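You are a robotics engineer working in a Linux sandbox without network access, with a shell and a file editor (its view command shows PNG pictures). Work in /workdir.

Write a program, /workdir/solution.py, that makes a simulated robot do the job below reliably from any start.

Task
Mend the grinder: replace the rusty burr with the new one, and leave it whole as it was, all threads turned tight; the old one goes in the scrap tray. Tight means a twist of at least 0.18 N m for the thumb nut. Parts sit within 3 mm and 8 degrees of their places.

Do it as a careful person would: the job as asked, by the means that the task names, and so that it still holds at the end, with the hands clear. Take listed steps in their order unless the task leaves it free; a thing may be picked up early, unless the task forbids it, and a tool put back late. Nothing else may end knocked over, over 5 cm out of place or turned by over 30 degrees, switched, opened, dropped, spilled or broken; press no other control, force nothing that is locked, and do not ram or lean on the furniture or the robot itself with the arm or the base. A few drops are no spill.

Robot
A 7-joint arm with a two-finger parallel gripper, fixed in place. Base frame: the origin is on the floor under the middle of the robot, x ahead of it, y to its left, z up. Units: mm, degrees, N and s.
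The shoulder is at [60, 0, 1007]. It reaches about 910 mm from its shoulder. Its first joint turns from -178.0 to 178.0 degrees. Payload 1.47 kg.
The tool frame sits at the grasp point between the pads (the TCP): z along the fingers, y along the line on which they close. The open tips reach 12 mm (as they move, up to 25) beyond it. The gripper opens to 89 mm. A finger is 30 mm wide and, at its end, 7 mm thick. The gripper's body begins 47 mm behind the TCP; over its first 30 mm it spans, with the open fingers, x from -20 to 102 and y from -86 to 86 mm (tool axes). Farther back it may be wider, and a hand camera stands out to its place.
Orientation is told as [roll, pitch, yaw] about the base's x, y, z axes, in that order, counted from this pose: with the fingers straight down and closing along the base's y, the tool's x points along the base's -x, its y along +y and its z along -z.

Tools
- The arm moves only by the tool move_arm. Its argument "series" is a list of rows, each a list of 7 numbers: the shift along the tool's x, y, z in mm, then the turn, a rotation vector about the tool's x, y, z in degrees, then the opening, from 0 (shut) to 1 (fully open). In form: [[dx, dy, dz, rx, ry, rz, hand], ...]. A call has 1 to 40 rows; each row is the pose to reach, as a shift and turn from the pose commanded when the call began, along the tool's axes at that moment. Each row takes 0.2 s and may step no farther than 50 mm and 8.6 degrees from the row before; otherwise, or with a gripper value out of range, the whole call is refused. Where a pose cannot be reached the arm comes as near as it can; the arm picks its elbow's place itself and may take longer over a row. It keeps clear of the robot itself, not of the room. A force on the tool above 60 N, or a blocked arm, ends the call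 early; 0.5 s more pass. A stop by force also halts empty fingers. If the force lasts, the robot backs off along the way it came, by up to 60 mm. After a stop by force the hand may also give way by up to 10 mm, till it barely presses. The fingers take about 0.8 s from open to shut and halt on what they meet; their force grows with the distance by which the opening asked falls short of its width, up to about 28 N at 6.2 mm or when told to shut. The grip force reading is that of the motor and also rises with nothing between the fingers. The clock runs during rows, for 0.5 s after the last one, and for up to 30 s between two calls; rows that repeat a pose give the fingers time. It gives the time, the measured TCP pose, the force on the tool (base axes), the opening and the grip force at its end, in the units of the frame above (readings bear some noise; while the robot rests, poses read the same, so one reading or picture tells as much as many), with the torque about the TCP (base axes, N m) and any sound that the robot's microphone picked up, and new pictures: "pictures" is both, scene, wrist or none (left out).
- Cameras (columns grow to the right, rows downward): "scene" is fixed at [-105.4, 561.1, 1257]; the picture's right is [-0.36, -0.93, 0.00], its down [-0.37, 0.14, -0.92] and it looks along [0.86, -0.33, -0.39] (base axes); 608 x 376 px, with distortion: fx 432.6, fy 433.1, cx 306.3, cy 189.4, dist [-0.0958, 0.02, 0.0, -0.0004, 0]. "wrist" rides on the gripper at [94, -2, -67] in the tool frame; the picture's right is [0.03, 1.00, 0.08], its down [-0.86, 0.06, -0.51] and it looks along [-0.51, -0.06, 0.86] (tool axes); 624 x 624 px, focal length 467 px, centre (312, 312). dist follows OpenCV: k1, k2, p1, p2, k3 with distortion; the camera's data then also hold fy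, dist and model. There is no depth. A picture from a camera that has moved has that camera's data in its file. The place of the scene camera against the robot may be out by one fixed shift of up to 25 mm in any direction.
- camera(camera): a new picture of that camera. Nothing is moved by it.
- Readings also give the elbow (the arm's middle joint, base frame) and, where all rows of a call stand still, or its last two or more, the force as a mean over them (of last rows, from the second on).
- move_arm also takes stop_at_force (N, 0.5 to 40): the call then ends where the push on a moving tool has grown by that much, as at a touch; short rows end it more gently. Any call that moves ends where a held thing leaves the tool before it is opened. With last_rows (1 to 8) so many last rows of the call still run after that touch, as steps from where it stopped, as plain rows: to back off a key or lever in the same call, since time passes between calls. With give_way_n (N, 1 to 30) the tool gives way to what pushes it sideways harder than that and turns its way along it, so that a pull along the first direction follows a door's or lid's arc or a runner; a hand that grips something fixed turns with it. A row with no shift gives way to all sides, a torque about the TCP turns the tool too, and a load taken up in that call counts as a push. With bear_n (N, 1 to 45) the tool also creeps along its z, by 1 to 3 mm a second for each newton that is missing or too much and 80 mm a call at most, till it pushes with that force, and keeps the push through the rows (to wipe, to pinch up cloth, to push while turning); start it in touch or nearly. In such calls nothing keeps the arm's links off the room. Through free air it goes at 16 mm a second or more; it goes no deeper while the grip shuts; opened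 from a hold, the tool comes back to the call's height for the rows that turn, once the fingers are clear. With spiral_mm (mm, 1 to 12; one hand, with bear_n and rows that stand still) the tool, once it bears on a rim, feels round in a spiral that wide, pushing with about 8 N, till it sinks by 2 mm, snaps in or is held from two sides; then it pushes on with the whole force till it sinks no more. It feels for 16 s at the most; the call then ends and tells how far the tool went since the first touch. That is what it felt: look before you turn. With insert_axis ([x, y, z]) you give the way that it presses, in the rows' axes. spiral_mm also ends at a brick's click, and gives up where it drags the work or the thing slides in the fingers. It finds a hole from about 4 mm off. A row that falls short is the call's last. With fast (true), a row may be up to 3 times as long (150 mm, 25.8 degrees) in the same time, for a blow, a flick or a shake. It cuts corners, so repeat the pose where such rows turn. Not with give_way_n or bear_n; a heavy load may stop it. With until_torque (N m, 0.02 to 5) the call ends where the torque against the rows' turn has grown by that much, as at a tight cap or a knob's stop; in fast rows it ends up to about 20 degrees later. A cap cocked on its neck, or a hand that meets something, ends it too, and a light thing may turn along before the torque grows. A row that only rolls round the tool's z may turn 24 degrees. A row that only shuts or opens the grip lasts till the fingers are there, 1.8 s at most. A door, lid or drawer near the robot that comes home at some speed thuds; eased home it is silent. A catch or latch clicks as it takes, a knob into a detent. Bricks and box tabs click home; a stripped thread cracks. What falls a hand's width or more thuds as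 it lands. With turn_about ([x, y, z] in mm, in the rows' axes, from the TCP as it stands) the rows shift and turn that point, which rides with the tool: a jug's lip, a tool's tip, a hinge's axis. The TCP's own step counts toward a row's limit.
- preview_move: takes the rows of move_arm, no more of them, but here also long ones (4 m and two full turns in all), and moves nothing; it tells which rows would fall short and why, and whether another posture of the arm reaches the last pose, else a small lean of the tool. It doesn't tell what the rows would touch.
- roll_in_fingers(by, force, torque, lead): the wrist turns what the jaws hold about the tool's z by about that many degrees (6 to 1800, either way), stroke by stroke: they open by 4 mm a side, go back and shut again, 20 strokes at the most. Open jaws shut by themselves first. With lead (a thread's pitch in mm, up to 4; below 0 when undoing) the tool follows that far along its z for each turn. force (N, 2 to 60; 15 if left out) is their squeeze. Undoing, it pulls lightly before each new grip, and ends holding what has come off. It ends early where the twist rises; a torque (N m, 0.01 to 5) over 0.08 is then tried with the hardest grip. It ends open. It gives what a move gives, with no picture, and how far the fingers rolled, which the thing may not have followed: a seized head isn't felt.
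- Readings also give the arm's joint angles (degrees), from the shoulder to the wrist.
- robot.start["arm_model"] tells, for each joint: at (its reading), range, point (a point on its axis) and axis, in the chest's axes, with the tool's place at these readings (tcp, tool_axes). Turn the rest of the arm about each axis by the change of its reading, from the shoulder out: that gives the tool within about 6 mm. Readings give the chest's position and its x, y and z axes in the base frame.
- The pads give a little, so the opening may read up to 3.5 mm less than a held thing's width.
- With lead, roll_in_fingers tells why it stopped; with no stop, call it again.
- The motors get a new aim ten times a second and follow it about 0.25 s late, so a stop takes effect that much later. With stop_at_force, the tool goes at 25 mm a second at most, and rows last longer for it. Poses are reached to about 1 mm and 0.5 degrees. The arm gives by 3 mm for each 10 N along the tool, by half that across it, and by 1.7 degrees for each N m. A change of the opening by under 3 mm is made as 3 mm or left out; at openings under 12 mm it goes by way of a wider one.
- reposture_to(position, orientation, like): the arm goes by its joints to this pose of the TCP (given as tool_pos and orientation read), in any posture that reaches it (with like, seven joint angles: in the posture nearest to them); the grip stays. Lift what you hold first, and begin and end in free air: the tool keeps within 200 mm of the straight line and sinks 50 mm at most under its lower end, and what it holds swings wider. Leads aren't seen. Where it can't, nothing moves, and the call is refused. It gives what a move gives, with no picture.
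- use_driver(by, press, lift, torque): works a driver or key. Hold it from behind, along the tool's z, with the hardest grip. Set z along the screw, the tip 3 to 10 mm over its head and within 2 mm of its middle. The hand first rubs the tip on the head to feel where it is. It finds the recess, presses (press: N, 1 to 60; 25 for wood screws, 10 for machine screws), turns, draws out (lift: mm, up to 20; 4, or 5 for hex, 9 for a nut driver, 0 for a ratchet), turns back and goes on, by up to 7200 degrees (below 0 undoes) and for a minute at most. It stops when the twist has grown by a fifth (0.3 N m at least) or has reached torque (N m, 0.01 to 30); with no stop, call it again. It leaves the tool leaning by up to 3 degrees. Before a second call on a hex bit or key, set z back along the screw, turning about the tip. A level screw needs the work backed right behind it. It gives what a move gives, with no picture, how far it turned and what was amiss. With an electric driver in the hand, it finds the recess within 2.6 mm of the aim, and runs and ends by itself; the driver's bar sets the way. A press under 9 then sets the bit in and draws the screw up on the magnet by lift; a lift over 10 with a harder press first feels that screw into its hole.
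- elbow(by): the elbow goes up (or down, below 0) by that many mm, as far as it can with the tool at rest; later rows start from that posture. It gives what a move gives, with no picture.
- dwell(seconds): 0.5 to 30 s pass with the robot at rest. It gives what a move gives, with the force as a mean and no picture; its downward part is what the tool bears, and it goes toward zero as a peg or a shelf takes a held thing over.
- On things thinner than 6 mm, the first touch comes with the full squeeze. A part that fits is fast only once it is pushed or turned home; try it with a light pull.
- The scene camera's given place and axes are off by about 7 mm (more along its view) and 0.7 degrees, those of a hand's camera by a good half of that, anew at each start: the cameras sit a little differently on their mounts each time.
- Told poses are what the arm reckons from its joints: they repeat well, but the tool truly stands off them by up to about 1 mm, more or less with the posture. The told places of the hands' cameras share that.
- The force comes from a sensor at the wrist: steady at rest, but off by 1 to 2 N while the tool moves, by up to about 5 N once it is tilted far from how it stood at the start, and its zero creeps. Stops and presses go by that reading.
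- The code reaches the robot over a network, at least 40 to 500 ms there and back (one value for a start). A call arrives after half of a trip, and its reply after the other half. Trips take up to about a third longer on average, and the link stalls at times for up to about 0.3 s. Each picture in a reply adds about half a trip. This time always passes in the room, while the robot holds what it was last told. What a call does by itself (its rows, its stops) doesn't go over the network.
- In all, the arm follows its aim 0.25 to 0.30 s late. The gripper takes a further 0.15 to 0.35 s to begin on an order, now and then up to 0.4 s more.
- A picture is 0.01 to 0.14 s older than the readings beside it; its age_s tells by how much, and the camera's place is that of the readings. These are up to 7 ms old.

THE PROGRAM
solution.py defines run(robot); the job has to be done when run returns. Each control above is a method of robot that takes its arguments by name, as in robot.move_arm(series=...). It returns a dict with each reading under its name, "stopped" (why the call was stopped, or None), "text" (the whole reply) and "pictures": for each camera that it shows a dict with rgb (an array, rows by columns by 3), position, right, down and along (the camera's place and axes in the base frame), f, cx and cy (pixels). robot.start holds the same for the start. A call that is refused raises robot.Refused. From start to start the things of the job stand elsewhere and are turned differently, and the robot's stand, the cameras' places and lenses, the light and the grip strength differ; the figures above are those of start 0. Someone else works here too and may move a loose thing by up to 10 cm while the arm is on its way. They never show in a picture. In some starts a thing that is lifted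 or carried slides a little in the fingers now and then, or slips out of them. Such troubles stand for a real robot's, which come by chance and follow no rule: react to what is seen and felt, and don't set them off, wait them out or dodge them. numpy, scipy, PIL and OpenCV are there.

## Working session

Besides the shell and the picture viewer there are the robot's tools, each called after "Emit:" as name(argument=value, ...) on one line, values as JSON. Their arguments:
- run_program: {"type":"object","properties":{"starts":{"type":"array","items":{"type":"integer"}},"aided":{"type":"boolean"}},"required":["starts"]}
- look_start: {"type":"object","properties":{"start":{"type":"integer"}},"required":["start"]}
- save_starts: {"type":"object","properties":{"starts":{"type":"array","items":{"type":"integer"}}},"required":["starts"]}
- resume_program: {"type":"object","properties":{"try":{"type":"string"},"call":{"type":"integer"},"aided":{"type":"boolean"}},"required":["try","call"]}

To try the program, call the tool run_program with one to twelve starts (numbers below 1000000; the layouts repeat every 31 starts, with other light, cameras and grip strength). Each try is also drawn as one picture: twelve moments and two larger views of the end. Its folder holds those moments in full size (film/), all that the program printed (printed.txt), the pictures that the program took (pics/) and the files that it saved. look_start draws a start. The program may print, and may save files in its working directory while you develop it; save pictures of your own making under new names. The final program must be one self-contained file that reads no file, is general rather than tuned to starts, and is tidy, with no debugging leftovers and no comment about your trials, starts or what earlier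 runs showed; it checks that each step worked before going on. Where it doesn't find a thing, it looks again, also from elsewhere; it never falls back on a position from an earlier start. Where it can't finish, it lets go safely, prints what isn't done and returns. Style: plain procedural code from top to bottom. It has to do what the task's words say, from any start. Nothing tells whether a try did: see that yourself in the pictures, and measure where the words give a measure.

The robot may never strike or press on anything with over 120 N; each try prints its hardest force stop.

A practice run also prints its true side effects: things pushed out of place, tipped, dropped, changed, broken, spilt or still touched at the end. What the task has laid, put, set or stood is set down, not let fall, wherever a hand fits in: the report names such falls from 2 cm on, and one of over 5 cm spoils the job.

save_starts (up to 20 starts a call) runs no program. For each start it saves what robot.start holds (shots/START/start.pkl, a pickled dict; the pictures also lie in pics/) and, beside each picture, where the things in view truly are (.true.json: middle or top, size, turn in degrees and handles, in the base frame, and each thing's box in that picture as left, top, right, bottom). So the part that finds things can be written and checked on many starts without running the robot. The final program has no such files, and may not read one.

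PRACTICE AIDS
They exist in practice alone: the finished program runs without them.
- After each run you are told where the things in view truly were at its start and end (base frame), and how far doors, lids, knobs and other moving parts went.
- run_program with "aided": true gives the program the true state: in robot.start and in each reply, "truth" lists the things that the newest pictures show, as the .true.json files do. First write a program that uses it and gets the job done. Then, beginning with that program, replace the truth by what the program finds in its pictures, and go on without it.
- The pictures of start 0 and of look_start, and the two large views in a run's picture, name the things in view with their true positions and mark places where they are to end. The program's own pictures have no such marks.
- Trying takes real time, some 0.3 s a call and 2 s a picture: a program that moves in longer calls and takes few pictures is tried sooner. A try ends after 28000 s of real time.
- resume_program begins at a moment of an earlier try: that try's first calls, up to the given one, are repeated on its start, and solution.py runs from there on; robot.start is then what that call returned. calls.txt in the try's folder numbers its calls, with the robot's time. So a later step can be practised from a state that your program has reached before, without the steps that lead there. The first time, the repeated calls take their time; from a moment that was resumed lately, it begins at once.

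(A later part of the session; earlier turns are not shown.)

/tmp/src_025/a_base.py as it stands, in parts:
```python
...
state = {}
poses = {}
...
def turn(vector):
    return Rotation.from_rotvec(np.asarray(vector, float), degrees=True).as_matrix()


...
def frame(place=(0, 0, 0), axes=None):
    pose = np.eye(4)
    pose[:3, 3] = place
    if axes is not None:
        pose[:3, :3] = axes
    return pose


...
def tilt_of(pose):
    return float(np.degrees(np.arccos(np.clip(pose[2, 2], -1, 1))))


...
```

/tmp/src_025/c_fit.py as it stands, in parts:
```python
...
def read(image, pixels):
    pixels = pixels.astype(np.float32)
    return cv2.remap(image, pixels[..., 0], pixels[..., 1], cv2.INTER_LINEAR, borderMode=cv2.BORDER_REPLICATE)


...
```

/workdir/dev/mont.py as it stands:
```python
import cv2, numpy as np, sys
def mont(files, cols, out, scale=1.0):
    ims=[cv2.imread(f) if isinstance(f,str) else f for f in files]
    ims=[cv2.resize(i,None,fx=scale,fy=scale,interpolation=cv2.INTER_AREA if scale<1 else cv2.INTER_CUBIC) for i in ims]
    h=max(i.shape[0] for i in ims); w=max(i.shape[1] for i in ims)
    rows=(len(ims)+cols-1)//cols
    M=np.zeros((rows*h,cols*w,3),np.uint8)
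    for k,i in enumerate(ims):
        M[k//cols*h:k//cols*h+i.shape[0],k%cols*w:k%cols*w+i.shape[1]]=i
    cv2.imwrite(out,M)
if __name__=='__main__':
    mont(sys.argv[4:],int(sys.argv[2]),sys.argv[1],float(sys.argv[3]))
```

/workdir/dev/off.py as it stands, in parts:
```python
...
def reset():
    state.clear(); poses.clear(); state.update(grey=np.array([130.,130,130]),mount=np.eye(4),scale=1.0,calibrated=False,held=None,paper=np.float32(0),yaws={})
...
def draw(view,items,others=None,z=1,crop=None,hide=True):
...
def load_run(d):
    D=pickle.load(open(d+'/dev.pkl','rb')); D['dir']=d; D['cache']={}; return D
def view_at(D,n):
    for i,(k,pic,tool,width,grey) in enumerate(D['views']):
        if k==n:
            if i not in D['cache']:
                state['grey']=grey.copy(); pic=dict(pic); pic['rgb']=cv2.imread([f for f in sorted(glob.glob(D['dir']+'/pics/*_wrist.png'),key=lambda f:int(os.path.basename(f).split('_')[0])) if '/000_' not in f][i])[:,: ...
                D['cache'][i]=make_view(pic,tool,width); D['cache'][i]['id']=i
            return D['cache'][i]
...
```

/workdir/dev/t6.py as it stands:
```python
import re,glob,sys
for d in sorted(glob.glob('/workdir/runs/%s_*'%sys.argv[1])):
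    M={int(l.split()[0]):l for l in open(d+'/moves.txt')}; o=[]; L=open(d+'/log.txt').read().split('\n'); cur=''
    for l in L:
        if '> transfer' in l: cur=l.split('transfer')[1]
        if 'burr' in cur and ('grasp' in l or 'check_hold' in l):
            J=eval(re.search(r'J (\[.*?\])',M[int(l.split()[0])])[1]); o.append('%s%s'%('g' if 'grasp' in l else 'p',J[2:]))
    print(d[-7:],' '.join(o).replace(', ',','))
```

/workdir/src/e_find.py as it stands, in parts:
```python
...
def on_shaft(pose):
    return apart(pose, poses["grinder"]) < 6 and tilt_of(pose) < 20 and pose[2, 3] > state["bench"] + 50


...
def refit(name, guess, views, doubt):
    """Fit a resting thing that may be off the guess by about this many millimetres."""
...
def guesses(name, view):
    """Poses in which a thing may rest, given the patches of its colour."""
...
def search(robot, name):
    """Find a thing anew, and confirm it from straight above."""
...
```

Emit:
run_program(starts=[16,19,3,13,9,24,25,26,27,28,29,30], aided=true)

```text
start 16: the program ran to its end; ended at 761 s after 476 calls; force stops 0; side effects: none; picture: runs/025_start16/film.png
truly, at the start (base frame, mm): coffee grinder middle [597.0, 418.0, 829.0], turned -22.0 degrees; new burr middle [343.0, 451.0, 762.0], turned -123.0 degrees; hopper middle [599.0, 421.0, 855.0], turned -22.0 degrees; crank middle [638.0, 405.0, 902.0], turned -22.0 degrees; thumb nut middle [599.0, 421.0, 908.0], turned 180.0 degrees; mill scrap top [710.0, 116.0, 754.0], turned -52.0 degrees
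truly, at the end (base frame, mm): coffee grinder middle [598.0, 418.0, 829.0], turned -22.0 degrees; hopper middle [599.0, 422.0, 855.0], turned -21.0 degrees; crank middle [636.0, 403.0, 905.0], turned -27.0 degrees; thumb nut middle [599.0, 422.0, 906.0], turned -51.0 degrees; rusty burr middle [711.0, 116.0, 766.0], turned -50.0 degrees; mill scrap top [710.0, 116.0, 754.0], turned -52.0 degrees
The thumb nut is tightened to 0.25 N m.
Not done: crank into its place.

start 19: the program ran to its end; ended at 453 s after 239 calls; force stops 0; side effects: none; picture: runs/025_start19/film.png
truly, at the start (base frame, mm): coffee grinder middle [472.0, 396.0, 828.0], turned -40.0 degrees; new burr middle [321.0, 427.0, 758.0], turned -35.0 degrees; hopper middle [475.0, 399.0, 855.0], turned -40.0 degrees; crank middle [509.0, 371.0, 905.0], turned -40.0 degrees; thumb nut middle [475.0, 399.0, 909.0], turned -3.0 degrees; rusty burr middle [475.0, 399.0, 836.0], turned -40.0 degrees; mill scrap top [672.0, 83.0, 749.0], turned -43.0 degrees
truly, at the end (base frame, mm): coffee grinder middle [472.0, 396.0, 828.0], turned -40.0 degrees; new burr middle [255.0, 450.0, 758.0], turned 179.0 degrees; hopper middle [294.0, 560.0, 777.0], turned -17.0 degrees; crank middle [636.0, 310.0, 766.0], turned -17.0 degrees; thumb nut middle [636.0, 183.0, 757.0], turned -21.0 degrees; rusty burr middle [672.0, 82.0, 762.0], turned -77.0 degrees; mill scrap top [672.0, 83.0, 749.0], turned -43.0 degrees
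Trying again: the thumb nut slipped out of the fingers.
Trying again: the new burr slipped out of the fingers.
Giving up: the new burr is nowhere to be seen.
Not done: new burr to the shaft, hopper to the shaft, crank to the shaft, thumb nut to the shaft, tighten the thumb nut, last look.

start 3: the program ran to its end; ended at 749 s after 450 calls; force stops 0; side effects: none; picture: runs/025_start3/film.png
truly, at the start (base frame, mm): coffee grinder middle [673.0, 305.0, 812.0], turned -15.0 degrees; new burr middle [537.0, 425.0, 743.0], turned 33.0 degrees; hopper middle [674.0, 308.0, 838.0], turned -15.0 degrees; crank middle [716.0, 297.0, 886.0], turned -15.0 degrees; thumb nut middle [674.0, 308.0, 892.0], turned 28.0 degrees; mill scrap top [768.0, 113.0, 734.0], turned -59.0 degrees
truly, at the end (base frame, mm): coffee grinder middle [674.0, 305.0, 812.0], turned -15.0 degrees; hopper middle [675.0, 309.0, 838.0], turned -16.0 degrees; crank middle [715.0, 296.0, 889.0], turned -18.0 degrees; thumb nut middle [675.0, 309.0, 890.0], turned -69.0 degrees; rusty burr middle [768.0, 113.0, 747.0], turned 87.0 degrees; mill scrap top [768.0, 113.0, 734.0], turned -59.0 degrees; scrap tray middle [768.0, 113.0, 743.0], turned -59.0 degrees
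The thumb nut is tightened to 0.3 N m.
The grinder is mended.

start 13: the program ran to its end; ended at 748 s after 436 calls; force stops 0; side effects: none; picture: runs/025_start13/film.png
truly, at the start (base frame, mm): coffee grinder middle [454.0, 574.0, 824.0], turned -61.0 degrees; new burr middle [179.0, 610.0, 752.0], turned -156.0 degrees; hopper middle [457.0, 576.0, 851.0], turned -61.0 degrees; crank middle [479.0, 536.0, 902.0], turned -61.0 degrees; thumb nut middle [457.0, 576.0, 908.0], turned -99.0 degrees; mill scrap top [626.0, 219.0, 743.0], turned -45.0 degrees; scrap tray middle [626.0, 219.0, 751.0], turned -45.0 degrees
truly, at the end (base frame, mm): coffee grinder middle [455.0, 572.0, 824.0], turned -62.0 degrees; hopper middle [459.0, 575.0, 851.0], turned -60.0 degrees; crank middle [478.0, 535.0, 905.0], turned -64.0 degrees; thumb nut middle [458.0, 574.0, 906.0], turned -62.0 degrees; rusty burr middle [626.0, 219.0, 756.0], turned 25.0 degrees; mill scrap top [626.0, 219.0, 743.0], turned -45.0 degrees
Trying again: the arm fell short of a pose.
The thumb nut is tightened to 0.3 N m.
The grinder is mended.

start 9: the program ran to its end; ended at 858 s after 490 calls; force stops 0; side effects: none; picture: runs/025_start9/film.png
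truly, at the start (base frame, mm): coffee grinder middle [600.0, 387.0, 815.0], turned -58.0 degrees; new burr middle [360.0, 676.0, 745.0], turned 66.0 degrees; hopper middle [603.0, 389.0, 842.0], turned -58.0 degrees; crank middle [626.0, 353.0, 893.0], turned -58.0 degrees; thumb nut middle [603.0, 389.0, 896.0], turned 77.0 degrees; rusty burr middle [603.0, 389.0, 823.0], turned -58.0 degrees; mill scrap top [714.0, 138.0, 736.0], turned -58.0 degrees; scrap tray middle [714.0, 138.0, 744.0], turned -58.0 degrees
truly, at the end (base frame, mm): coffee grinder middle [599.0, 387.0, 815.0], turned -58.0 degrees; hopper middle [602.0, 389.0, 842.0], turned -58.0 degrees; crank middle [623.0, 352.0, 894.0], turned -61.0 degrees; thumb nut middle [602.0, 389.0, 895.0], turned 168.0 degrees; rusty burr middle [714.0, 137.0, 749.0], turned -83.0 degrees; mill scrap top [715.0, 138.0, 736.0], turned -58.0 degrees; scrap tray middle [715.0, 138.0, 744.0], turned -58.0 degrees; leaflet middle [806.0, 494.0, 868.0], turned -40.0 degrees
The thumb nut is tightened to 0.3 N m.
The grinder is mended.

start 24: the program ran to its end; ended at 916 s after 574 calls; force stops 0; side effects: none; picture: runs/025_start24/film.png
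truly, at the start (base frame, mm): coffee grinder middle [442.0, 487.0, 826.0], turned -70.0 degrees; new burr middle [319.0, 597.0, 756.0], turned 97.0 degrees; hopper middle [446.0, 488.0, 853.0], turned -70.0 degrees; crank middle [461.0, 446.0, 903.0], turned -70.0 degrees; thumb nut middle [446.0, 488.0, 909.0], turned 29.0 degrees; mill scrap top [721.0, 266.0, 747.0], turned -28.0 degrees
truly, at the end (base frame, mm): coffee grinder middle [445.0, 489.0, 826.0], turned -74.0 degrees; new burr middle [449.0, 491.0, 834.0], turned 83.0 degrees; hopper middle [449.0, 491.0, 853.0], turned -72.0 degrees; crank middle [460.0, 449.0, 906.0], turned -74.0 degrees; thumb nut middle [448.0, 490.0, 907.0], turned -29.0 degrees; rusty burr middle [722.0, 265.0, 759.0], turned 20.0 degrees; mill scrap top [721.0, 266.0, 747.0], turned -28.0 degrees
Trying again: the new burr does not go down the shaft.
The thumb nut is tightened to 0.3 N m.
The grinder is mended.

start 25: the program ran to its end; ended at 837 s after 452 calls; force stops 0; side effects: none; picture: runs/025_start25/film.png
truly, at the start (base frame, mm): coffee grinder middle [552.0, 347.0, 837.0], turned 23.0 degrees; new burr middle [300.0, 528.0, 761.0], turned 124.0 degrees; hopper middle [551.0, 351.0, 866.0], turned 23.0 degrees; crank middle [593.0, 369.0, 922.0], turned 23.0 degrees; thumb nut middle [551.0, 351.0, 924.0], turned 23.0 degrees; rusty burr middle [551.0, 351.0, 845.0], turned 23.0 degrees; mill scrap top [710.0, 137.0, 752.0], turned -41.0 degrees
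truly, at the end (base frame, mm): coffee grinder middle [552.0, 346.0, 837.0], turned 23.0 degrees; hopper middle [551.0, 350.0, 866.0], turned 19.0 degrees; crank middle [594.0, 367.0, 922.0], turned 21.0 degrees; thumb nut middle [551.0, 350.0, 924.0], turned -123.0 degrees; rusty burr middle [710.0, 135.0, 765.0], turned -6.0 degrees; mill scrap top [710.0, 137.0, 752.0], turned -41.0 degrees; scrap tray middle [710.0, 137.0, 760.0], turned -41.0 degrees
The thumb nut is tightened to 0.3 N m.
The grinder is mended.

start 26: the program ran to its end; ended at 764 s after 431 calls; force stops 0; side effects: none; picture: runs/025_start26/film.png
truly, at the start (base frame, mm): coffee grinder middle [423.0, 556.0, 833.0], turned -28.0 degrees; new burr middle [487.0, 311.0, 761.0], turned 2.0 degrees; hopper middle [425.0, 560.0, 861.0], turned -28.0 degrees; crank middle [464.0, 539.0, 915.0], turned -28.0 degrees; thumb nut middle [425.0, 560.0, 916.0], turned -28.0 degrees; mill scrap top [736.0, 127.0, 752.0], turned -27.0 degrees
truly, at the end (base frame, mm): coffee grinder middle [422.0, 556.0, 833.0], turned -28.0 degrees; hopper middle [424.0, 559.0, 861.0], turned -25.0 degrees; crank middle [463.0, 537.0, 915.0], turned -30.0 degrees; thumb nut middle [424.0, 559.0, 916.0], turned 102.0 degrees; rusty burr middle [736.0, 127.0, 765.0], turned -80.0 degrees; mill scrap top [736.0, 127.0, 752.0], turned -27.0 degrees
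The thumb nut is tightened to 0.3 N m.
The grinder is mended.

start 27: the program ran to its end; ended at 956 s after 544 calls; force stops 0; side effects: none; picture: runs/025_start27/film.png
truly, at the start (base frame, mm): coffee grinder middle [239.0, 537.0, 814.0], turned -7.0 degrees; new burr middle [509.0, 370.0, 747.0], turned 83.0 degrees; hopper middle [239.0, 541.0, 840.0], turned -7.0 degrees; crank middle [281.0, 535.0, 888.0], turned -7.0 degrees; thumb nut middle [239.0, 541.0, 893.0], turned -171.0 degrees; mill scrap top [626.0, 207.0, 739.0], turned -56.0 degrees
truly, at the end (base frame, mm): coffee grinder middle [238.0, 537.0, 814.0], turned -7.0 degrees; new burr middle [239.0, 541.0, 822.0], turned 117.0 degrees; hopper middle [239.0, 541.0, 840.0], turned -6.0 degrees; crank middle [279.0, 534.0, 890.0], turned -10.0 degrees; thumb nut middle [238.0, 541.0, 892.0], turned -67.0 degrees; rusty burr middle [626.0, 208.0, 751.0], turned 57.0 degrees; mill scrap top [626.0, 207.0, 739.0], turned -56.0 degrees
Trying again: the crank slipped out of the fingers.
Trying again: the arm fell short of a pose.
Trying again: the crank slipped out of the fingers.
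The thumb nut is tightened to 0.3 N m.
The grinder is mended.

start 28: the program ran to its end; ended at 829 s after 442 calls; force stops 0; side effects: none; picture: runs/025_start28/film.png
truly, at the start (base frame, mm): coffee grinder middle [572.0, 277.0, 829.0], turned -61.0 degrees; new burr middle [402.0, 478.0, 760.0], turned -66.0 degrees; hopper middle [576.0, 279.0, 856.0], turned -61.0 degrees; crank middle [597.0, 241.0, 907.0], turned -61.0 degrees; thumb nut middle [576.0, 279.0, 910.0], turned 112.0 degrees; rusty burr middle [576.0, 279.0, 837.0], turned -61.0 degrees; mill scrap top [669.0, 106.0, 751.0], turned -47.0 degrees
truly, at the end (base frame, mm): coffee grinder middle [573.0, 277.0, 829.0], turned -61.0 degrees; new burr middle [576.0, 279.0, 837.0], turned -92.0 degrees; hopper middle [577.0, 279.0, 856.0], turned -61.0 degrees; crank middle [596.0, 241.0, 908.0], turned -62.0 degrees; thumb nut middle [576.0, 279.0, 909.0], turned -170.0 degrees; rusty burr middle [668.0, 106.0, 764.0], turned -79.0 degrees; mill scrap top [669.0, 106.0, 751.0], turned -47.0 degrees; scrap tray middle [669.0, 106.0, 759.0], turned -47.0 degrees
The thumb nut is tightened to 0.3 N m.
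The grinder is mended.

start 29: the program ran to its end; ended at 756 s after 406 calls; force stops 0; side effects: none; picture: runs/025_start29/film.png
truly, at the start (base frame, mm): coffee grinder middle [624.0, 363.0, 835.0], turned -20.0 degrees; new burr middle [443.0, 458.0, 761.0], turned 5.0 degrees; hopper middle [626.0, 367.0, 863.0], turned -20.0 degrees; crank middle [668.0, 351.0, 919.0], turned -20.0 degrees; thumb nut middle [626.0, 367.0, 920.0], turned -20.0 degrees; rusty burr middle [626.0, 367.0, 843.0], turned -20.0 degrees; mill scrap top [740.0, 109.0, 751.0], turned -62.0 degrees
truly, at the end (base frame, mm): coffee grinder middle [624.0, 363.0, 835.0], turned -20.0 degrees; hopper middle [626.0, 367.0, 863.0], turned -20.0 degrees; crank middle [668.0, 350.0, 918.0], turned -22.0 degrees; thumb nut middle [626.0, 367.0, 920.0], turned 79.0 degrees; rusty burr middle [739.0, 109.0, 765.0], turned -48.0 degrees; mill scrap top [740.0, 109.0, 751.0], turned -62.0 degrees; scrap tray middle [740.0, 109.0, 760.0], turned -62.0 degrees
The thumb nut is tightened to 0.3 N m.
The grinder is mended.

start 30: the program ran to its end; ended at 690 s after 388 calls; force stops 0; side effects: none; picture: runs/025_start30/film.png
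truly, at the start (base frame, mm): coffee grinder middle [550.0, 458.0, 820.0], turned -36.0 degrees; new burr middle [459.0, 363.0, 749.0], turned 6.0 degrees; hopper middle [552.0, 461.0, 847.0], turned -36.0 degrees; crank middle [588.0, 435.0, 900.0], turned -36.0 degrees; thumb nut middle [552.0, 461.0, 903.0], turned 139.0 degrees; mill scrap top [568.0, 288.0, 740.0], turned 33.0 degrees
truly, at the end (base frame, mm): coffee grinder middle [550.0, 458.0, 820.0], turned -36.0 degrees; hopper middle [553.0, 461.0, 847.0], turned -36.0 degrees; crank middle [587.0, 434.0, 901.0], turned -38.0 degrees; thumb nut middle [552.0, 461.0, 902.0], turned -178.0 degrees; rusty burr middle [568.0, 287.0, 753.0], turned -49.0 degrees; mill scrap top [568.0, 288.0, 740.0], turned 33.0 degrees; scrap tray middle [568.0, 288.0, 748.0], turned 33.0 degrees
The thumb nut is tightened to 0.3 N m.
The grinder is mended.
```

```bash
cd /workdir && grep -A14 "SETBACK the new burr slipped" runs/025_start19/log.txt | cut -c1-150; grep -B3 "left the tool" runs/025_start19/moves.txt | dev/c 150; tail -7 runs/025_start16/log.txt | cut -c1-140; grep "calibrate\|track hopper" runs/025_start16/log.txt | cut -c1-330; python3 dev/t6.py 025; for s in 13 27; do grep -B3 -A2 "fell short\|free_the_hand" runs/025_start$s/log.txt | cut -c1-120 | head -24; done
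```

```text
189   365      SETBACK the new burr slipped out of the fingers
189   365    > free_the_hand
191   368    > search new burr
193   372      spot new burr True (250.9 450.7 744.5 y-5.1 t0.0) TRUE [255.0, 450.0] z746.0 y179.0 t180
195   375      spot new burr False  TRUE [255.0, 450.0] z746.0 y179.0 t180
197   378      spot new burr True (257.9 446.5 744.5 y1.7 t0.0) TRUE [255.0, 450.0] z746.0 y179.0 t180
199   381      spot new burr False  TRUE [255.0, 450.0] z746.0 y179.0 t180
201   384      spot new burr False  TRUE [255.0, 450.0] z746.0 y179.0 t180
203   388      spot new burr True (244.5 454.2 744.5 y-7.7 t0.0) TRUE [255.0, 450.0] z746.0 y179.0 t180
205   391      spot new burr False  TRUE [255.0, 450.0] z746.0 y179.0 t180
207   395      spot new burr False  TRUE [255.0, 450.0] z746.0 y179.0 t180
209   399      spot new burr False  TRUE [255.0, 450.0] z746.0 y179.0 t180
211   403      spot new burr True (244.6 452.9 744.5 y-0.8 t0.0) TRUE [255.0, 450.0] z746.0 y179.0 t180
213   408      spot new burr False  TRUE [255.0, 450.0] z746.0 y179.0 t180
215   411      spot new burr True (255.7 445.9 744.5 y6.2 t0.0) TRUE [255.0, 450.0] z746.0 y179.0 t180
 95   169 1  [475.1,398.7,962.2] [0.1,-0.2,-4.1] F [0.4,0.2,-1.1] T [-0.01,0.06,0.0] w 24.9 J [28,22,19,91,-8,68,-127] 
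 96   175 27  [651.6,326.8,964.2] [0.2,-0.1,-162.4] F [0.2,0.0,-1.0] T [0.0,0.03,0.0] w 24.9 J [33,48,-9,47,7,85,9] 
 97   176 1  [655.3,325.9,963.0] [0.2,-0.1,-166.5] F [0.0,0.2,-1.0] T [-0.01,0.01,-0.01] w 24.9 J [33,49,-10,45,7,86,13] 
 98   178 7  [655.4,324.6,838.2] [0.3,-0.4,-166.5] F [-0.1,0.0,-0.2] T [0.02,-0.01,0.0] w 0.0 J [34,51,-9,63,7,67,12] stopped in row 6: the held thing
--
186   360 2  [310.9,426.6,773.7] [-0.1,44.9,178.7] F [0.1,-1.0,3.6] T [0.01,0.12,-0.01] w 34.4 J [74,24,-1,128,-76,44,139] 
187   361 1 pic [310.9,426.7,773.7] [-0.1,44.9,178.7] F [0.3,-1.0,3.8] T [0.02,0.13,0.0] w 34.4 J [74,24,-1,128,-76,44,139] 
188   363 5 {'sf': 8} [310.9,425.8,784.5] [-0.1,44.8,178.7] F [0.2,0.2,-0.7] T [0.0,0.08,-0.04] w 34.4 J [74,22,0,128,-75,44,138] 
189   365 8  [310.7,425.6,951.1] [-0.3,44.7,178.6] F [0.3,-0.3,0.4] T [0.05,0.1,0.01] w 20.4 J [72,0,3,128,-57,55,112] stopped in row 8: the held thin
470   753    track hopper True q0.85 (597.2 423.8 822.5 y158.7 t0.0) TRUE [599.0, 422.0] z824.0 y-21.0 t0
471   754    track grinder True q0.89 (597.3 423.9 748.6 y-22.6 t0.0) TRUE [598.0, 418.0] z750.0 y-22.0 t0
471   754    track crank True q0.41 (597.4 424.1 888.9 y-24.8 t10.7) TRUE [636.0, 403.0] z885.0 y-27.0 t0
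472   755    track grinder True q0.93 (597.4 423.9 748.6 y-22.5 t0.0) TRUE [598.0, 418.0] z750.0 y-22.0 t0
472   755    track thumb nut True q0.92 (597.3 423.8 893.2 y5.3 t0.0) TRUE [599.0, 422.0] z894.0 y-51.0 t0
472   755  > free_the_hand
476   761  END {'grinder': '(597.4 423.9 748.6 y-22.5 t0.0)', 'thumb nut': '(597.3 423.8 893.2 y5.3 t0.0)', 'crank': '(597.4 424.1 888.9 y-2
 17    34    calibrate True s0.928 [-2.9 -6.1 -6.5] [ 0.4  0.2 -0.3] {'grinder': '(597.4 423.5 748.6 y-22.5 t0.0)', 'thumb nut': '(597.4 423.4 895.5 y18.1 t0.0)', 'crank': '(597.6 423.5 880.8 y-22.8 t2.7)', 'hopper': '(597.4 423.4 822.9 y157.1 t0.0)', 'rusty burr': '(597.4 423.5 822.8 y0.0 t0.0)'} TRUE [599.0, 421.0] z896.0 y180
135   220    track hopper True q0.90 (597.6 423.6 822.8 y157.5 t0.0) TRUE [599.0, 422.0] z824.0 y-22.0 t0
153   254    track hopper True q0.90 (558.7 247.5 748.6 y146.2 t0.0) TRUE [559.0, 246.0] z750.0 y-34.0 t0
216   379    track hopper True q0.90 (558.1 247.8 748.6 y146.4 t0.0) TRUE [559.0, 246.0] z750.0 y-34.0 t0
256   437    track hopper True q0.84 (597.3 423.8 822.9 y159.3 t0.0) TRUE [599.0, 422.0] z824.0 y-21.0 t0
470   753    track hopper True q0.85 (597.2 423.8 822.5 y158.7 t0.0) TRUE [599.0, 422.0] z824.0 y-21.0 t0
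start13 g[-32,85,-31,41,96] p[-114,111,-27,27,-64] g[-13,102,-60,40,123] p[-18,81,-40,55,93]
start16 g[-30,89,-35,42,98] p[-17,95,-50,42,110] g[-4,121,-72,44,135] p[-8,85,-48,56,98]
start19 g[-25,115,-55,41,116] p[-55,109,-10,26,89] g[-1,128,-76,44,139]
start24 g[-20,104,-52,43,112] p[14,78,47,46,-105] g[-40,98,-28,30,103] p[-50,104,-30,44,91] p[-33,111,-49,34,116] g[-12,108,-64,41,126] p[-18,102,-48,51,102]
start25 g[-28,110,-49,41,111] p[-60,96,12,32,73] g[-11,112,-66,41,128] p[-22,106,-48,52,102]
start26 g[-34,94,-34,40,99] p[-66,88,27,36,65] g[-6,122,-73,43,135] p[7,89,-56,61,102]
start27 g[-4,115,-65,47,123] p[-114,111,-30,28,-63] g[-110,112,-54,32,-51] p[-91,116,-43,44,-45] g[-12,116,-62,44,122] p[-9,114,-55,53,110]
start28 g[10,112,60,46,-118] p[15,105,58,42,-118] g[-13,110,-64,40,127] p[-20,111,-51,52,105]
start29 g[-27,92,-39,42,101] p[-46,89,-12,34,88] g[-12,108,-64,41,126] p[-14,88,-45,55,96]
_start3 g[-49,90,-10,35,85] p[14,77,46,46,-105] g[20,98,53,37,-118] p[14,85,45,54,-97]
start30 g[-35,92,-32,39,98] p[-41,114,-44,30,114] g[-6,120,-73,42,136] p[-2,88,-52,57,101]
_start9 g[-42,95,-24,36,94] p[-57,96,8,30,77] g[-35,69,-20,40,93] p[-48,93,-21,43,85]
178   315    track tray True q0.98 (626.4 219.3 739.7 y134.9 t0.0) TRUE [626.0, 219.0] z739.0 y-45.0 t0
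180   318    track rusty burr True q1.00 (625.4 219.7 742.7 y100.4 t0.0) TRUE [626.0, 219.0] z743.0 y25.0 t0
180   318  > transfer new burr shaft
184   326    > free_the_hand
186   328    > search new burr
190   336      spot new burr True (179.0 610.4 739.7 y-11.7 t0.0) TRUE [179.0, 610.0] z739.0 y-156.0 t0
--
431   740    track crank True q0.65 (458.1 574.6 885.2 y-63.3 t0.2) TRUE [478.0, 535.0] z884.0 y-64.0 t0
432   741    track grinder True q0.90 (458.1 574.3 739.7 y27.9 t0.0) TRUE [455.0, 572.0] z739.0 y-62.0 t0
432   741    track thumb nut True q0.93 (458.2 574.1 895.0 y9.1 t0.0) TRUE [458.0, 574.0] z894.0 y-62.0 t0
432   741  > free_the_hand
436   748  END {'grinder': '(458.1 574.3 739.7 y27.9 t0.0)', 'thumb nut': '(458.2 574.1 895.0 y9.1 t0.0)', 'crank': '(45
137   234    feel False tool-target [-0.1 -0.1  0.5] F [-0.2, -0.2, -1.2]
137   234    > set_down
140   240      SETBACK the crank slipped out of the fingers
140   240    > free_the_hand
142   243    > search crank
144   247      spot crank True (-43.9 558.1 749.7 y23.8 t84.3) TRUE [-11.0, 594.0] z732.0 y24.0 t83
--
209   378      track grinder True q0.92 (238.9 540.8 734.2 y82.8 t0.0) TRUE [238.0, 537.0] z735.0 y-7.0 t0
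209   378      check_hold q0.91 hold [-14.3  -0.4  25.6] [  0.1 -44.9  -0. ] (239.0 542.1 906.7 y68.5 t0.4) TRUE [238.0,
214   395      feel True tool-target [ 0.2 -0.1  5.4] F [-0.3, -0.9, -0.3]
219   401    > free_the_hand
221   403    > search new burr
225   411      spot new burr True (238.8 541.0 808.5 y-6.0 t0.0) TRUE [238.0, 542.0] z809.0 y116.0 t0
--
298   548    feel False tool-target [-0.6  0.3  0.3] F [-0.2, 0.0, -0.6]
298   548    > stand_up
299   550      SETBACK the crank slipped out of the fingers
299   550    > free_the_hand
301   553    > search crank
303   556      spot crank True (-57.0 557.1 753.1 y90.2 t93.6) TRUE [-37.0, 600.0] z708.0 y87.0 t104
--
317   583    feel False tool-target [ 0.   0.  -0.1] F [0.0, -0.3, -1.3]
317   583    > stand_up
320   595      feel True tool-target [ 0.4  0.2 27.9] F [-0.2, -0.5, -0.6]
```

```bash
cd /workdir && grep -A62 "transfer new burr" runs/025_start24/log.txt | grep -v "feel False" | cut -c1-150 | sed 's/feel True tool-target//' | awk 'NR<22 || NR>44'
```

```text
186   333  > transfer new burr shaft
191   342    track new burr True q0.83 (319.5 596.6 742.4 y-0.9 t0.0) TRUE [319.0, 597.0] z743.0 y97.0 t0
197   354     [0.4 0.6 2.4] F [0.3, -0.7, 0.7]
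199   356    grasp new burr w 36.1 q0.92 hold [-13.2   0.5  26.1] [  0.  -45.3  -0. ] TRUE [319.0, 597.0] z743.0 y97.0 t0
200   358    > thread_on
203   363      track grinder True q0.88 (445.4 488.5 742.4 y19.3 t0.0) TRUE [442.0, 487.0] z743.0 y-70.0 t0
203   363      check_hold q0.93 hold [-13.2   0.5  26.1] [  0.  -45.3  -0. ] (446.5 488.5 921.5 y-14.5 t0.2) TRUE [448.0, 489.0] z922.0 y83.0 t0
207   372       [-0.1 -0.4 67.5] F [-1.3, -1.0, -1.1]
212   376       [-0.7  0.2 68.3] F [-1.3, -3.8, 0.4]
218   383       [ 0.2  0.3 68.4] F [-1.5, -0.1, -0.1]
223   388       [ 0.6 -0.3 68.3] F [-3.0, -2.7, -0.1]
230   396       [ 0.2  0.1 70. ] F [2.5, -0.8, -1.8]
235   401       [-0.3  0.3 68.3] F [-2.6, 0.9, -0.5]
240   406       [ 0.3 -0.4 68.1] F [-1.4, -3.8, 0.3]
245   411       [-0.3  0.9 68.5] F [0.9, 1.2, -0.5]
251   417       [-0.1  0.5 68.4] F [-3.9, -4.4, 0.8]
257   423       [ 0.5 -0.1 68.7] F [3.2, 0.4, -1.2]
263   428       [-0.9 -0.2 70.5] F [-0.4, -1.0, -1.2]
268   433       [ 0.4  0.7 71. ] F [-1.6, -3.9, -0.3]
273   438       [-0.5 -1.  68.3] F [0.5, 0.2, -0.8]
280   445       [ 0.4  1.3 69.6] F [-3.1, -2.7, -0.5]
361   566    track grinder True q0.90 (447.8 489.5 742.4 y16.1 t0.0) TRUE [444.0, 489.0] z743.0 y-73.0 t0
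361   566    track new burr True q0.70 (447.9 489.8 819.0 y25.3 t0.0) TRUE [449.0, 490.0] z821.0 y84.0 t0
361   566  > transfer hopper shaft
364   571    track hopper True q0.89 (560.4 333.9 742.4 y96.2 t0.0) TRUE [560.0, 334.0] z743.0 y-83.0 t0
375   588    grasp hopper w 20.5 q0.84 hold [-1.   0.4 77.3] [ 0.  0. -0.] TRUE [561.0, 334.0] z743.0 y-83.0 t0
376   590    > thread_on
379   596      track grinder True q0.90 (447.8 489.7 742.4 y16.1 t0.0) TRUE [444.0, 489.0] z743.0 y-73.0 t0
379   596      check_hold q0.85 hold [-1.   0.4 77.3] [ 0.  0. -0.] (448.4 487.9 921.6 y106.0 t0.3) TRUE [449.0, 489.0] z921.0 y-73.0 t0
384   610       [ 0.2  0.1 29.2] F [-0.4, -0.9, -2.6]
388   617       [ 0.3 -0.3  5.7] F [-0.7, -1.6, -2.5]
```

```bash
cd /workdir && cat > dev/t8.py <<'E'
import re,glob,sys
for d in sorted(glob.glob('/workdir/runs/%s_*'%sys.argv[1])):
    o=[]; cur=''; on=False; s=1
    for l in open(d+'/log.txt'):
        if 'calibrate True' in l: s=float(re.search(r' s([\d.]+)',l)[1])
        if '> ' in l:
            on='thread_on' in l or on and 'search grinder' in l
            if 'transfer' in l: cur=l.split()[-2]
            if 'thread_on' in l: o.append('|'+cur[0])
        m=re.search(r'feel (\w+) tool-target \[ *(\S+) +(\S+) +(\S+?) *\]',l)
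        if m and on: o.append('%.0f'%((float(m[4])-5)/s))
    print(d[-7:],'%.2f'%s,' '.join(o))
E
python3 dev/t8.py 02[45]; awk '($1>=203 && $1<=213)' runs/025_start24/moves.txt | dev/c 150; cat > /tmp/a.py <<'E'
exec(open('/workdir/dev/off.py').read())
reset(); D=load_run('/workdir/runs/025_start19'); st,ps=pickle.loads(D['snaps'][4][2]); state.update(st); poses.update(ps)
P=frame((255,450,744.5+25),turn((180,0,0)))
ims=[draw(view_at(D,n),{'new burr':P},z=4,crop=340) for n in (193,195,201,203)]
for n in (193,195,201,203):
    v=view_at(D,n); R={}
    for g in guesses('new burr',v):
        p,q=refit('new burr',g,[v],7); k=round(tilt_of(g))
        if not on_shaft(g): R[k]=max(R.get(k,0),round(q,2))
    print(n,R)
mont(ims,4,'/tmp/m.png')
E
python3 /tmp/a.py
```

```text
start10 1.02 |b 0 |h 25 1 |c 1 |n 14 6
start11 0.96 |b 64 0 |h 0 |c 2 |n 7
start12 0.99 |b 64 -0 |h 24 25 0 |c 1 |n 5
start14 1.01 |b 46 2 |h 1 |h 1 |c 1 |n 8
start15 0.92 |b -1 |h 33 24 24 -0 |c 8 1 |n 6
start16 0.92 |b -1 |h 34 1 |c 1 |n 6
start17 0.92 |b -1 |h 0 |c 1 |n 5
start18 1.02 |b 0 |h 25 25 1 |c 4 1 |n 8
start19 0.96 |b |b |b 90 26 27 25 25 25 -1 |h 0 |c 4 5 6 8 9 9 9 9 7 9 9 9 9 9 9 9 9 9 8 9 9 9 |c |c 5 6 2 |n 6
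start20 0.91 |b -2 |h |h -0 |h 23 -0 |c -0 |n 6
start21 0.98 |b 72 0 |h 24 12 6 3 |c 1 |n 8
start23 1.02 |b 0 |h 25 1 |c 1 |n 7
start13 0.99 |b 73 0 |h 0 |c 1 |n 6
start16 0.93 |b 72 17 -3 |h 33 18 18 0 |c 1 |n 6
start19 0.97 |b
start24 0.97 |b 64 65 65 65 67 65 65 65 65 65 67 68 65 66 65 65 65 65 66 67 66 65 |b 0 |h 25 1 |c 1 |n 8
start25 1.04 |b 64 0 |h 1 |c 9 1 |n 6
start26 0.99 |b 64 0 |h 1 |c 1 |n 7
start27 0.93 |b 0 |b -0 |h 25 25 1 |c 2 |n 7
start28 0.96 |b 64 -0 |h 1 |c 1 |n 6
start29 1.02 |b 0 |h 24 0 |c 1 |n 6
_start3 0.95 |b -0 |h 24 0 |c 2 |n 8
start30 0.98 |b -1 |h -1 |c 0 |n 5
_start9 0.96 |b -1 |h 24 24 1 |c 1 |n 7
203   363 1 pic [437.5,490.3,949.3] [0.2,45.2,172.1] F [-0.6,-0.8,-1.0] T [0.08,-0.06,0.1] w 36.1 J [106,30,-50,104,-30,44,91] 
204   364 1  [436.9,490.5,941.9] [0.1,45.2,171.6] F [-0.5,-0.9,-1.0] T [0.09,-0.06,0.11] w 36.1 J [106,31,-50,104,-29,43,92] 
205   365 1  [435.1,490.6,941.2] [0.2,45.2,171.6] F [-0.6,-0.8,-1.0] T [0.07,-0.06,0.09] w 36.1 J [106,31,-50,104,-29,43,92] 
206   366 1  [436.4,490.5,942.1] [0.0,45.6,172.0] F [-0.6,-0.9,-0.8] T [0.09,-0.04,0.11] w 36.1 J [106,31,-50,104,-30,43,92] 
207   372 40 {'sf': 3} [436.2,489.9,910.6] [0.1,45.6,172.1] F [-1.3,-1.0,-1.1] T [0.07,-0.03,0.1] w 36.1 J [105,34,-49,106,-30,39,94] stopped in row 2
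208   372 1  [436.5,489.8,913.3] [0.0,45.6,172.0] F [-0.7,-0.8,-1.0] T [0.08,-0.07,0.1] w 36.1 J [105,34,-49,106,-30,39,94] 
209   373 1  [436.4,490.2,912.9] [-0.3,45.0,171.1] F [-1.0,-3.5,-0.5] T [0.03,-0.04,0.09] w 36.1 J [105,34,-49,105,-29,40,94] 
210   374 1  [436.3,490.4,912.6] [-0.1,45.0,171.7] F [-1.3,-3.5,-0.3] T [0.03,-0.04,0.09] w 36.1 J [105,33,-49,106,-29,40,94] 
211   375 1  [435.2,491.0,912.3] [0.0,45.5,171.6] F [-1.2,-4.1,-0.4] T [0.02,-0.02,0.08] w 36.1 J [105,34,-49,106,-30,40,94] 
212   376 40 {'sf': 3} [435.2,490.9,911.4] [0.1,45.6,171.6] F [-1.3,-3.8,0.4] T [0.03,-0.04,0.08] w 36.1 J [105,34,-49,105,-30,40,95] stopped in row 4
213   377 1  [435.1,490.8,912.3] [0.1,45.5,171.6] F [-0.8,-3.3,-1.9] T [0.03,-0.05,0.07] w 36.1 J [105,34,-49,105,-30,40,94] 
193 {0: 0.57, 100: 0.57, 180: 0.7}
195 {}
201 {}
203 {0: 0.45, 100: 0.57, 180: 0.61}
```

View /tmp/m.png

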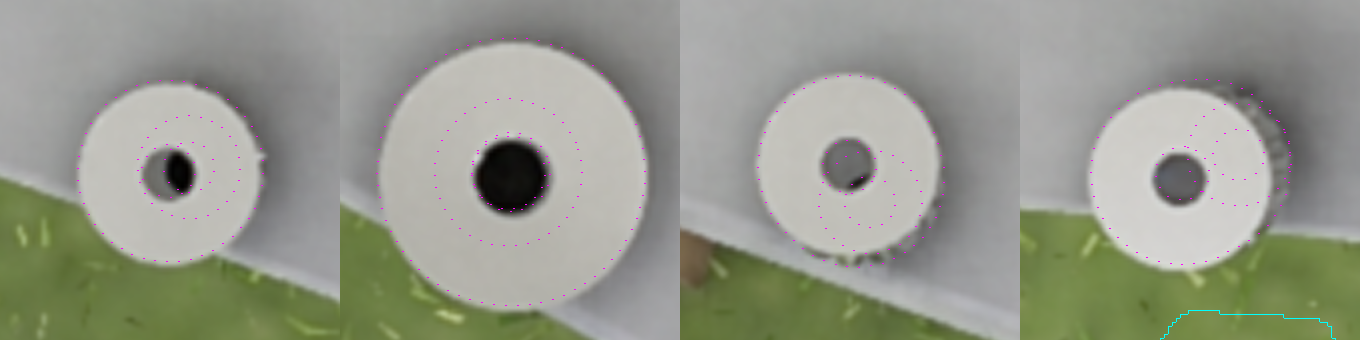

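```bash
cd /workdir && awk '($1>=180 && $1<=185)' runs/025_start13/moves.txt | dev/c 150 | sed 's/ F .* w / w /'; awk '($1>=207 && $1<=220)' runs/025_start27/moves.txt | dev/c 150| sed 's/ F .* w / w /'; awk '($1>=137 && $1<=140)||($1>=297 && $1<=299)' runs/025_start27/moves.txt | dev/c 150| sed 's/ F .* w / w /';  grep -A60 "transfer crank shaft" runs/025_start27/log.txt | grep "spot\|track crank\|>" | cut -c1-130
```

```text
180   318 1 pic [582.1,191.7,824.8] [2.1,26.5,-152.8] w 88.5 J [160,-24,-144,128,-52,10,33] 
181   319 1  [582.3,191.6,833.8] [2.0,26.5,-152.8] w 88.5 J [157,-23,-142,128,-50,11,31] 
182   323 17  [220.2,520.7,833.5] [1.7,25.3,-100.0] w 88.5 J [175,-80,-90,126,-101,67,47] 
183   325 2  [221.3,520.9,833.2] [1.7,25.3,-100.0] w 88.5 J [175,-78,-91,126,-100,65,47] 
184   326 2  [220.1,520.9,833.4] [1.7,25.4,-100.0] w 88.5 J [175,-79,-90,126,-100,66,47] 
185   327 2  [220.2,520.8,833.3] [1.7,25.3,-100.0] w 88.5 J [175,-79,-90,126,-100,66,47] 
207   374 7  [509.9,360.4,934.7] [0.0,44.8,-80.2] w 34.5 J [137,-71,-91,113,-43,46,-45] 
208   378 14  [244.6,536.5,934.8] [0.5,45.2,-48.1] w 34.5 J [168,-71,-91,116,-43,44,-45] 
209   378 1 pic [244.5,536.2,934.9] [0.5,45.2,-48.1] w 34.5 J [168,-71,-91,116,-43,44,-45] 
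210   380 1  [244.1,536.2,927.7] [0.4,44.7,-48.1] w 34.5 J [168,-71,-92,116,-44,44,-45] 
211   380 1  [245.0,535.3,927.3] [-0.2,44.7,-48.1] w 34.5 J [168,-72,-92,115,-43,45,-45] 
212   381 1  [244.4,534.8,927.0] [-0.2,45.2,-48.6] w 34.5 J [167,-72,-92,116,-43,44,-45] 
213   390 40 {'sf': 3} [244.4,535.0,864.1] [0.4,44.6,-48.1] w 34.5 J [169,-74,-99,117,-48,38,-47] 
214   395 22 {'sf': 3} [244.7,535.0,837.6] [-0.1,45.2,-48.5] w 34.5 J [170,-76,-102,117,-49,36,-48] stopped in
215   396 2  [244.7,535.0,837.6] [-0.1,45.2,-48.5] w 43.5 J [170,-76,-102,117,-49,36,-48] 
216   397 3  [244.2,535.0,873.6] [-0.1,45.1,-48.5] w 43.5 J [169,-74,-98,117,-47,39,-47] 
217   399 8  [243.1,537.4,904.2] [0.4,28.2,-48.2] w 88.8 J [175,-70,-90,110,-56,58,-33] 
218   400 5  [243.6,537.2,903.6] [0.3,28.2,-48.2] w 88.8 J [175,-69,-91,110,-55,58,-33] 
219   401 5  [243.9,536.4,905.0] [0.3,27.7,-48.2] w 88.8 J [175,-68,-91,110,-55,58,-33] 
220   402 2  [243.9,536.4,904.9] [0.3,27.7,-48.2] w 88.8 J [175,-68,-91,110,-55,58,-33] 
137   234 10 {'sf': 8} [235.9,541.8,927.7] [0.0,4.2,172.9] w 16.8 J [73,20,0,97,-5,62,83] 
138   235 1  [236.0,541.8,935.0] [0.0,4.2,172.9] w 16.8 J [73,20,0,97,-5,63,83] 
139   238 10  [25.2,599.8,934.0] [-0.3,8.4,-150.3] w 16.8 J [86,24,12,92,-14,62,74] 
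140   240 7  [27.1,600.1,793.1] [-0.1,8.4,-150.4] w 0.0 J [87,35,10,99,-19,44,79] stopped in row 7: the held thing
297   547 2  [16.2,626.3,765.3] [-0.1,-20.3,-66.8] w 24.0 J [95,67,2,44,-7,88,-15] 
298   548 5 {'sf': 8} [15.6,626.6,777.6] [-0.1,-20.2,-66.8] w 24.0 J [96,66,2,44,-7,90,-15] 
299   550 2  [15.3,626.2,817.1] [-0.1,-20.3,-66.8] w 0.0 J [96,64,2,41,-8,95,-16] stopped in row 2: the held t
285   525  > transfer crank shaft
288   530    track crank True q0.86 (-42.4 558.9 749.5 y23.9 t82.5) TRUE [-11.0, 594.0] z732.0 y24.0 t83
298   548    > stand_up
299   550    > free_the_hand
301   553    > search crank
303   556      spot crank True (-57.0 557.1 753.1 y90.2 t93.6) TRUE [-37.0, 600.0] z708.0 y87.0 t104
305   560      spot crank True (-57.4 556.1 744.8 y89.5 t91.2) TRUE [-37.0, 600.0] z708.0 y87.0 t104
307   563    track crank True q0.75 (-57.7 556.1 746.1 y89.0 t100.8) TRUE [-37.0, 600.0] z708.0 y87.0 t104
317   583    > stand_up
322   598    > free_the_hand
324   601    > search crank
328   609      spot crank True (106.4 611.1 734.2 y177.3 t0.0) TRUE [66.0, 613.0] z735.0 y177.0 t0
330   613      spot crank True (106.6 610.9 734.2 y177.3 t0.0) TRUE [66.0, 613.0] z735.0 y177.0 t0
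332   616    track crank True q0.87 (106.6 610.7 734.2 y177.3 t0.0) TRUE [66.0, 613.0] z735.0 y177.0 t0
343   636    > thread_on
356   660    track crank True q0.78 (237.6 541.7 871.3 y-7.3 t3.9) TRUE [281.0, 536.0] z865.0 y-7.0 t4
356   660  > transfer thumb nut shaft
369   681    > thread_on
381   698  > tighten
```

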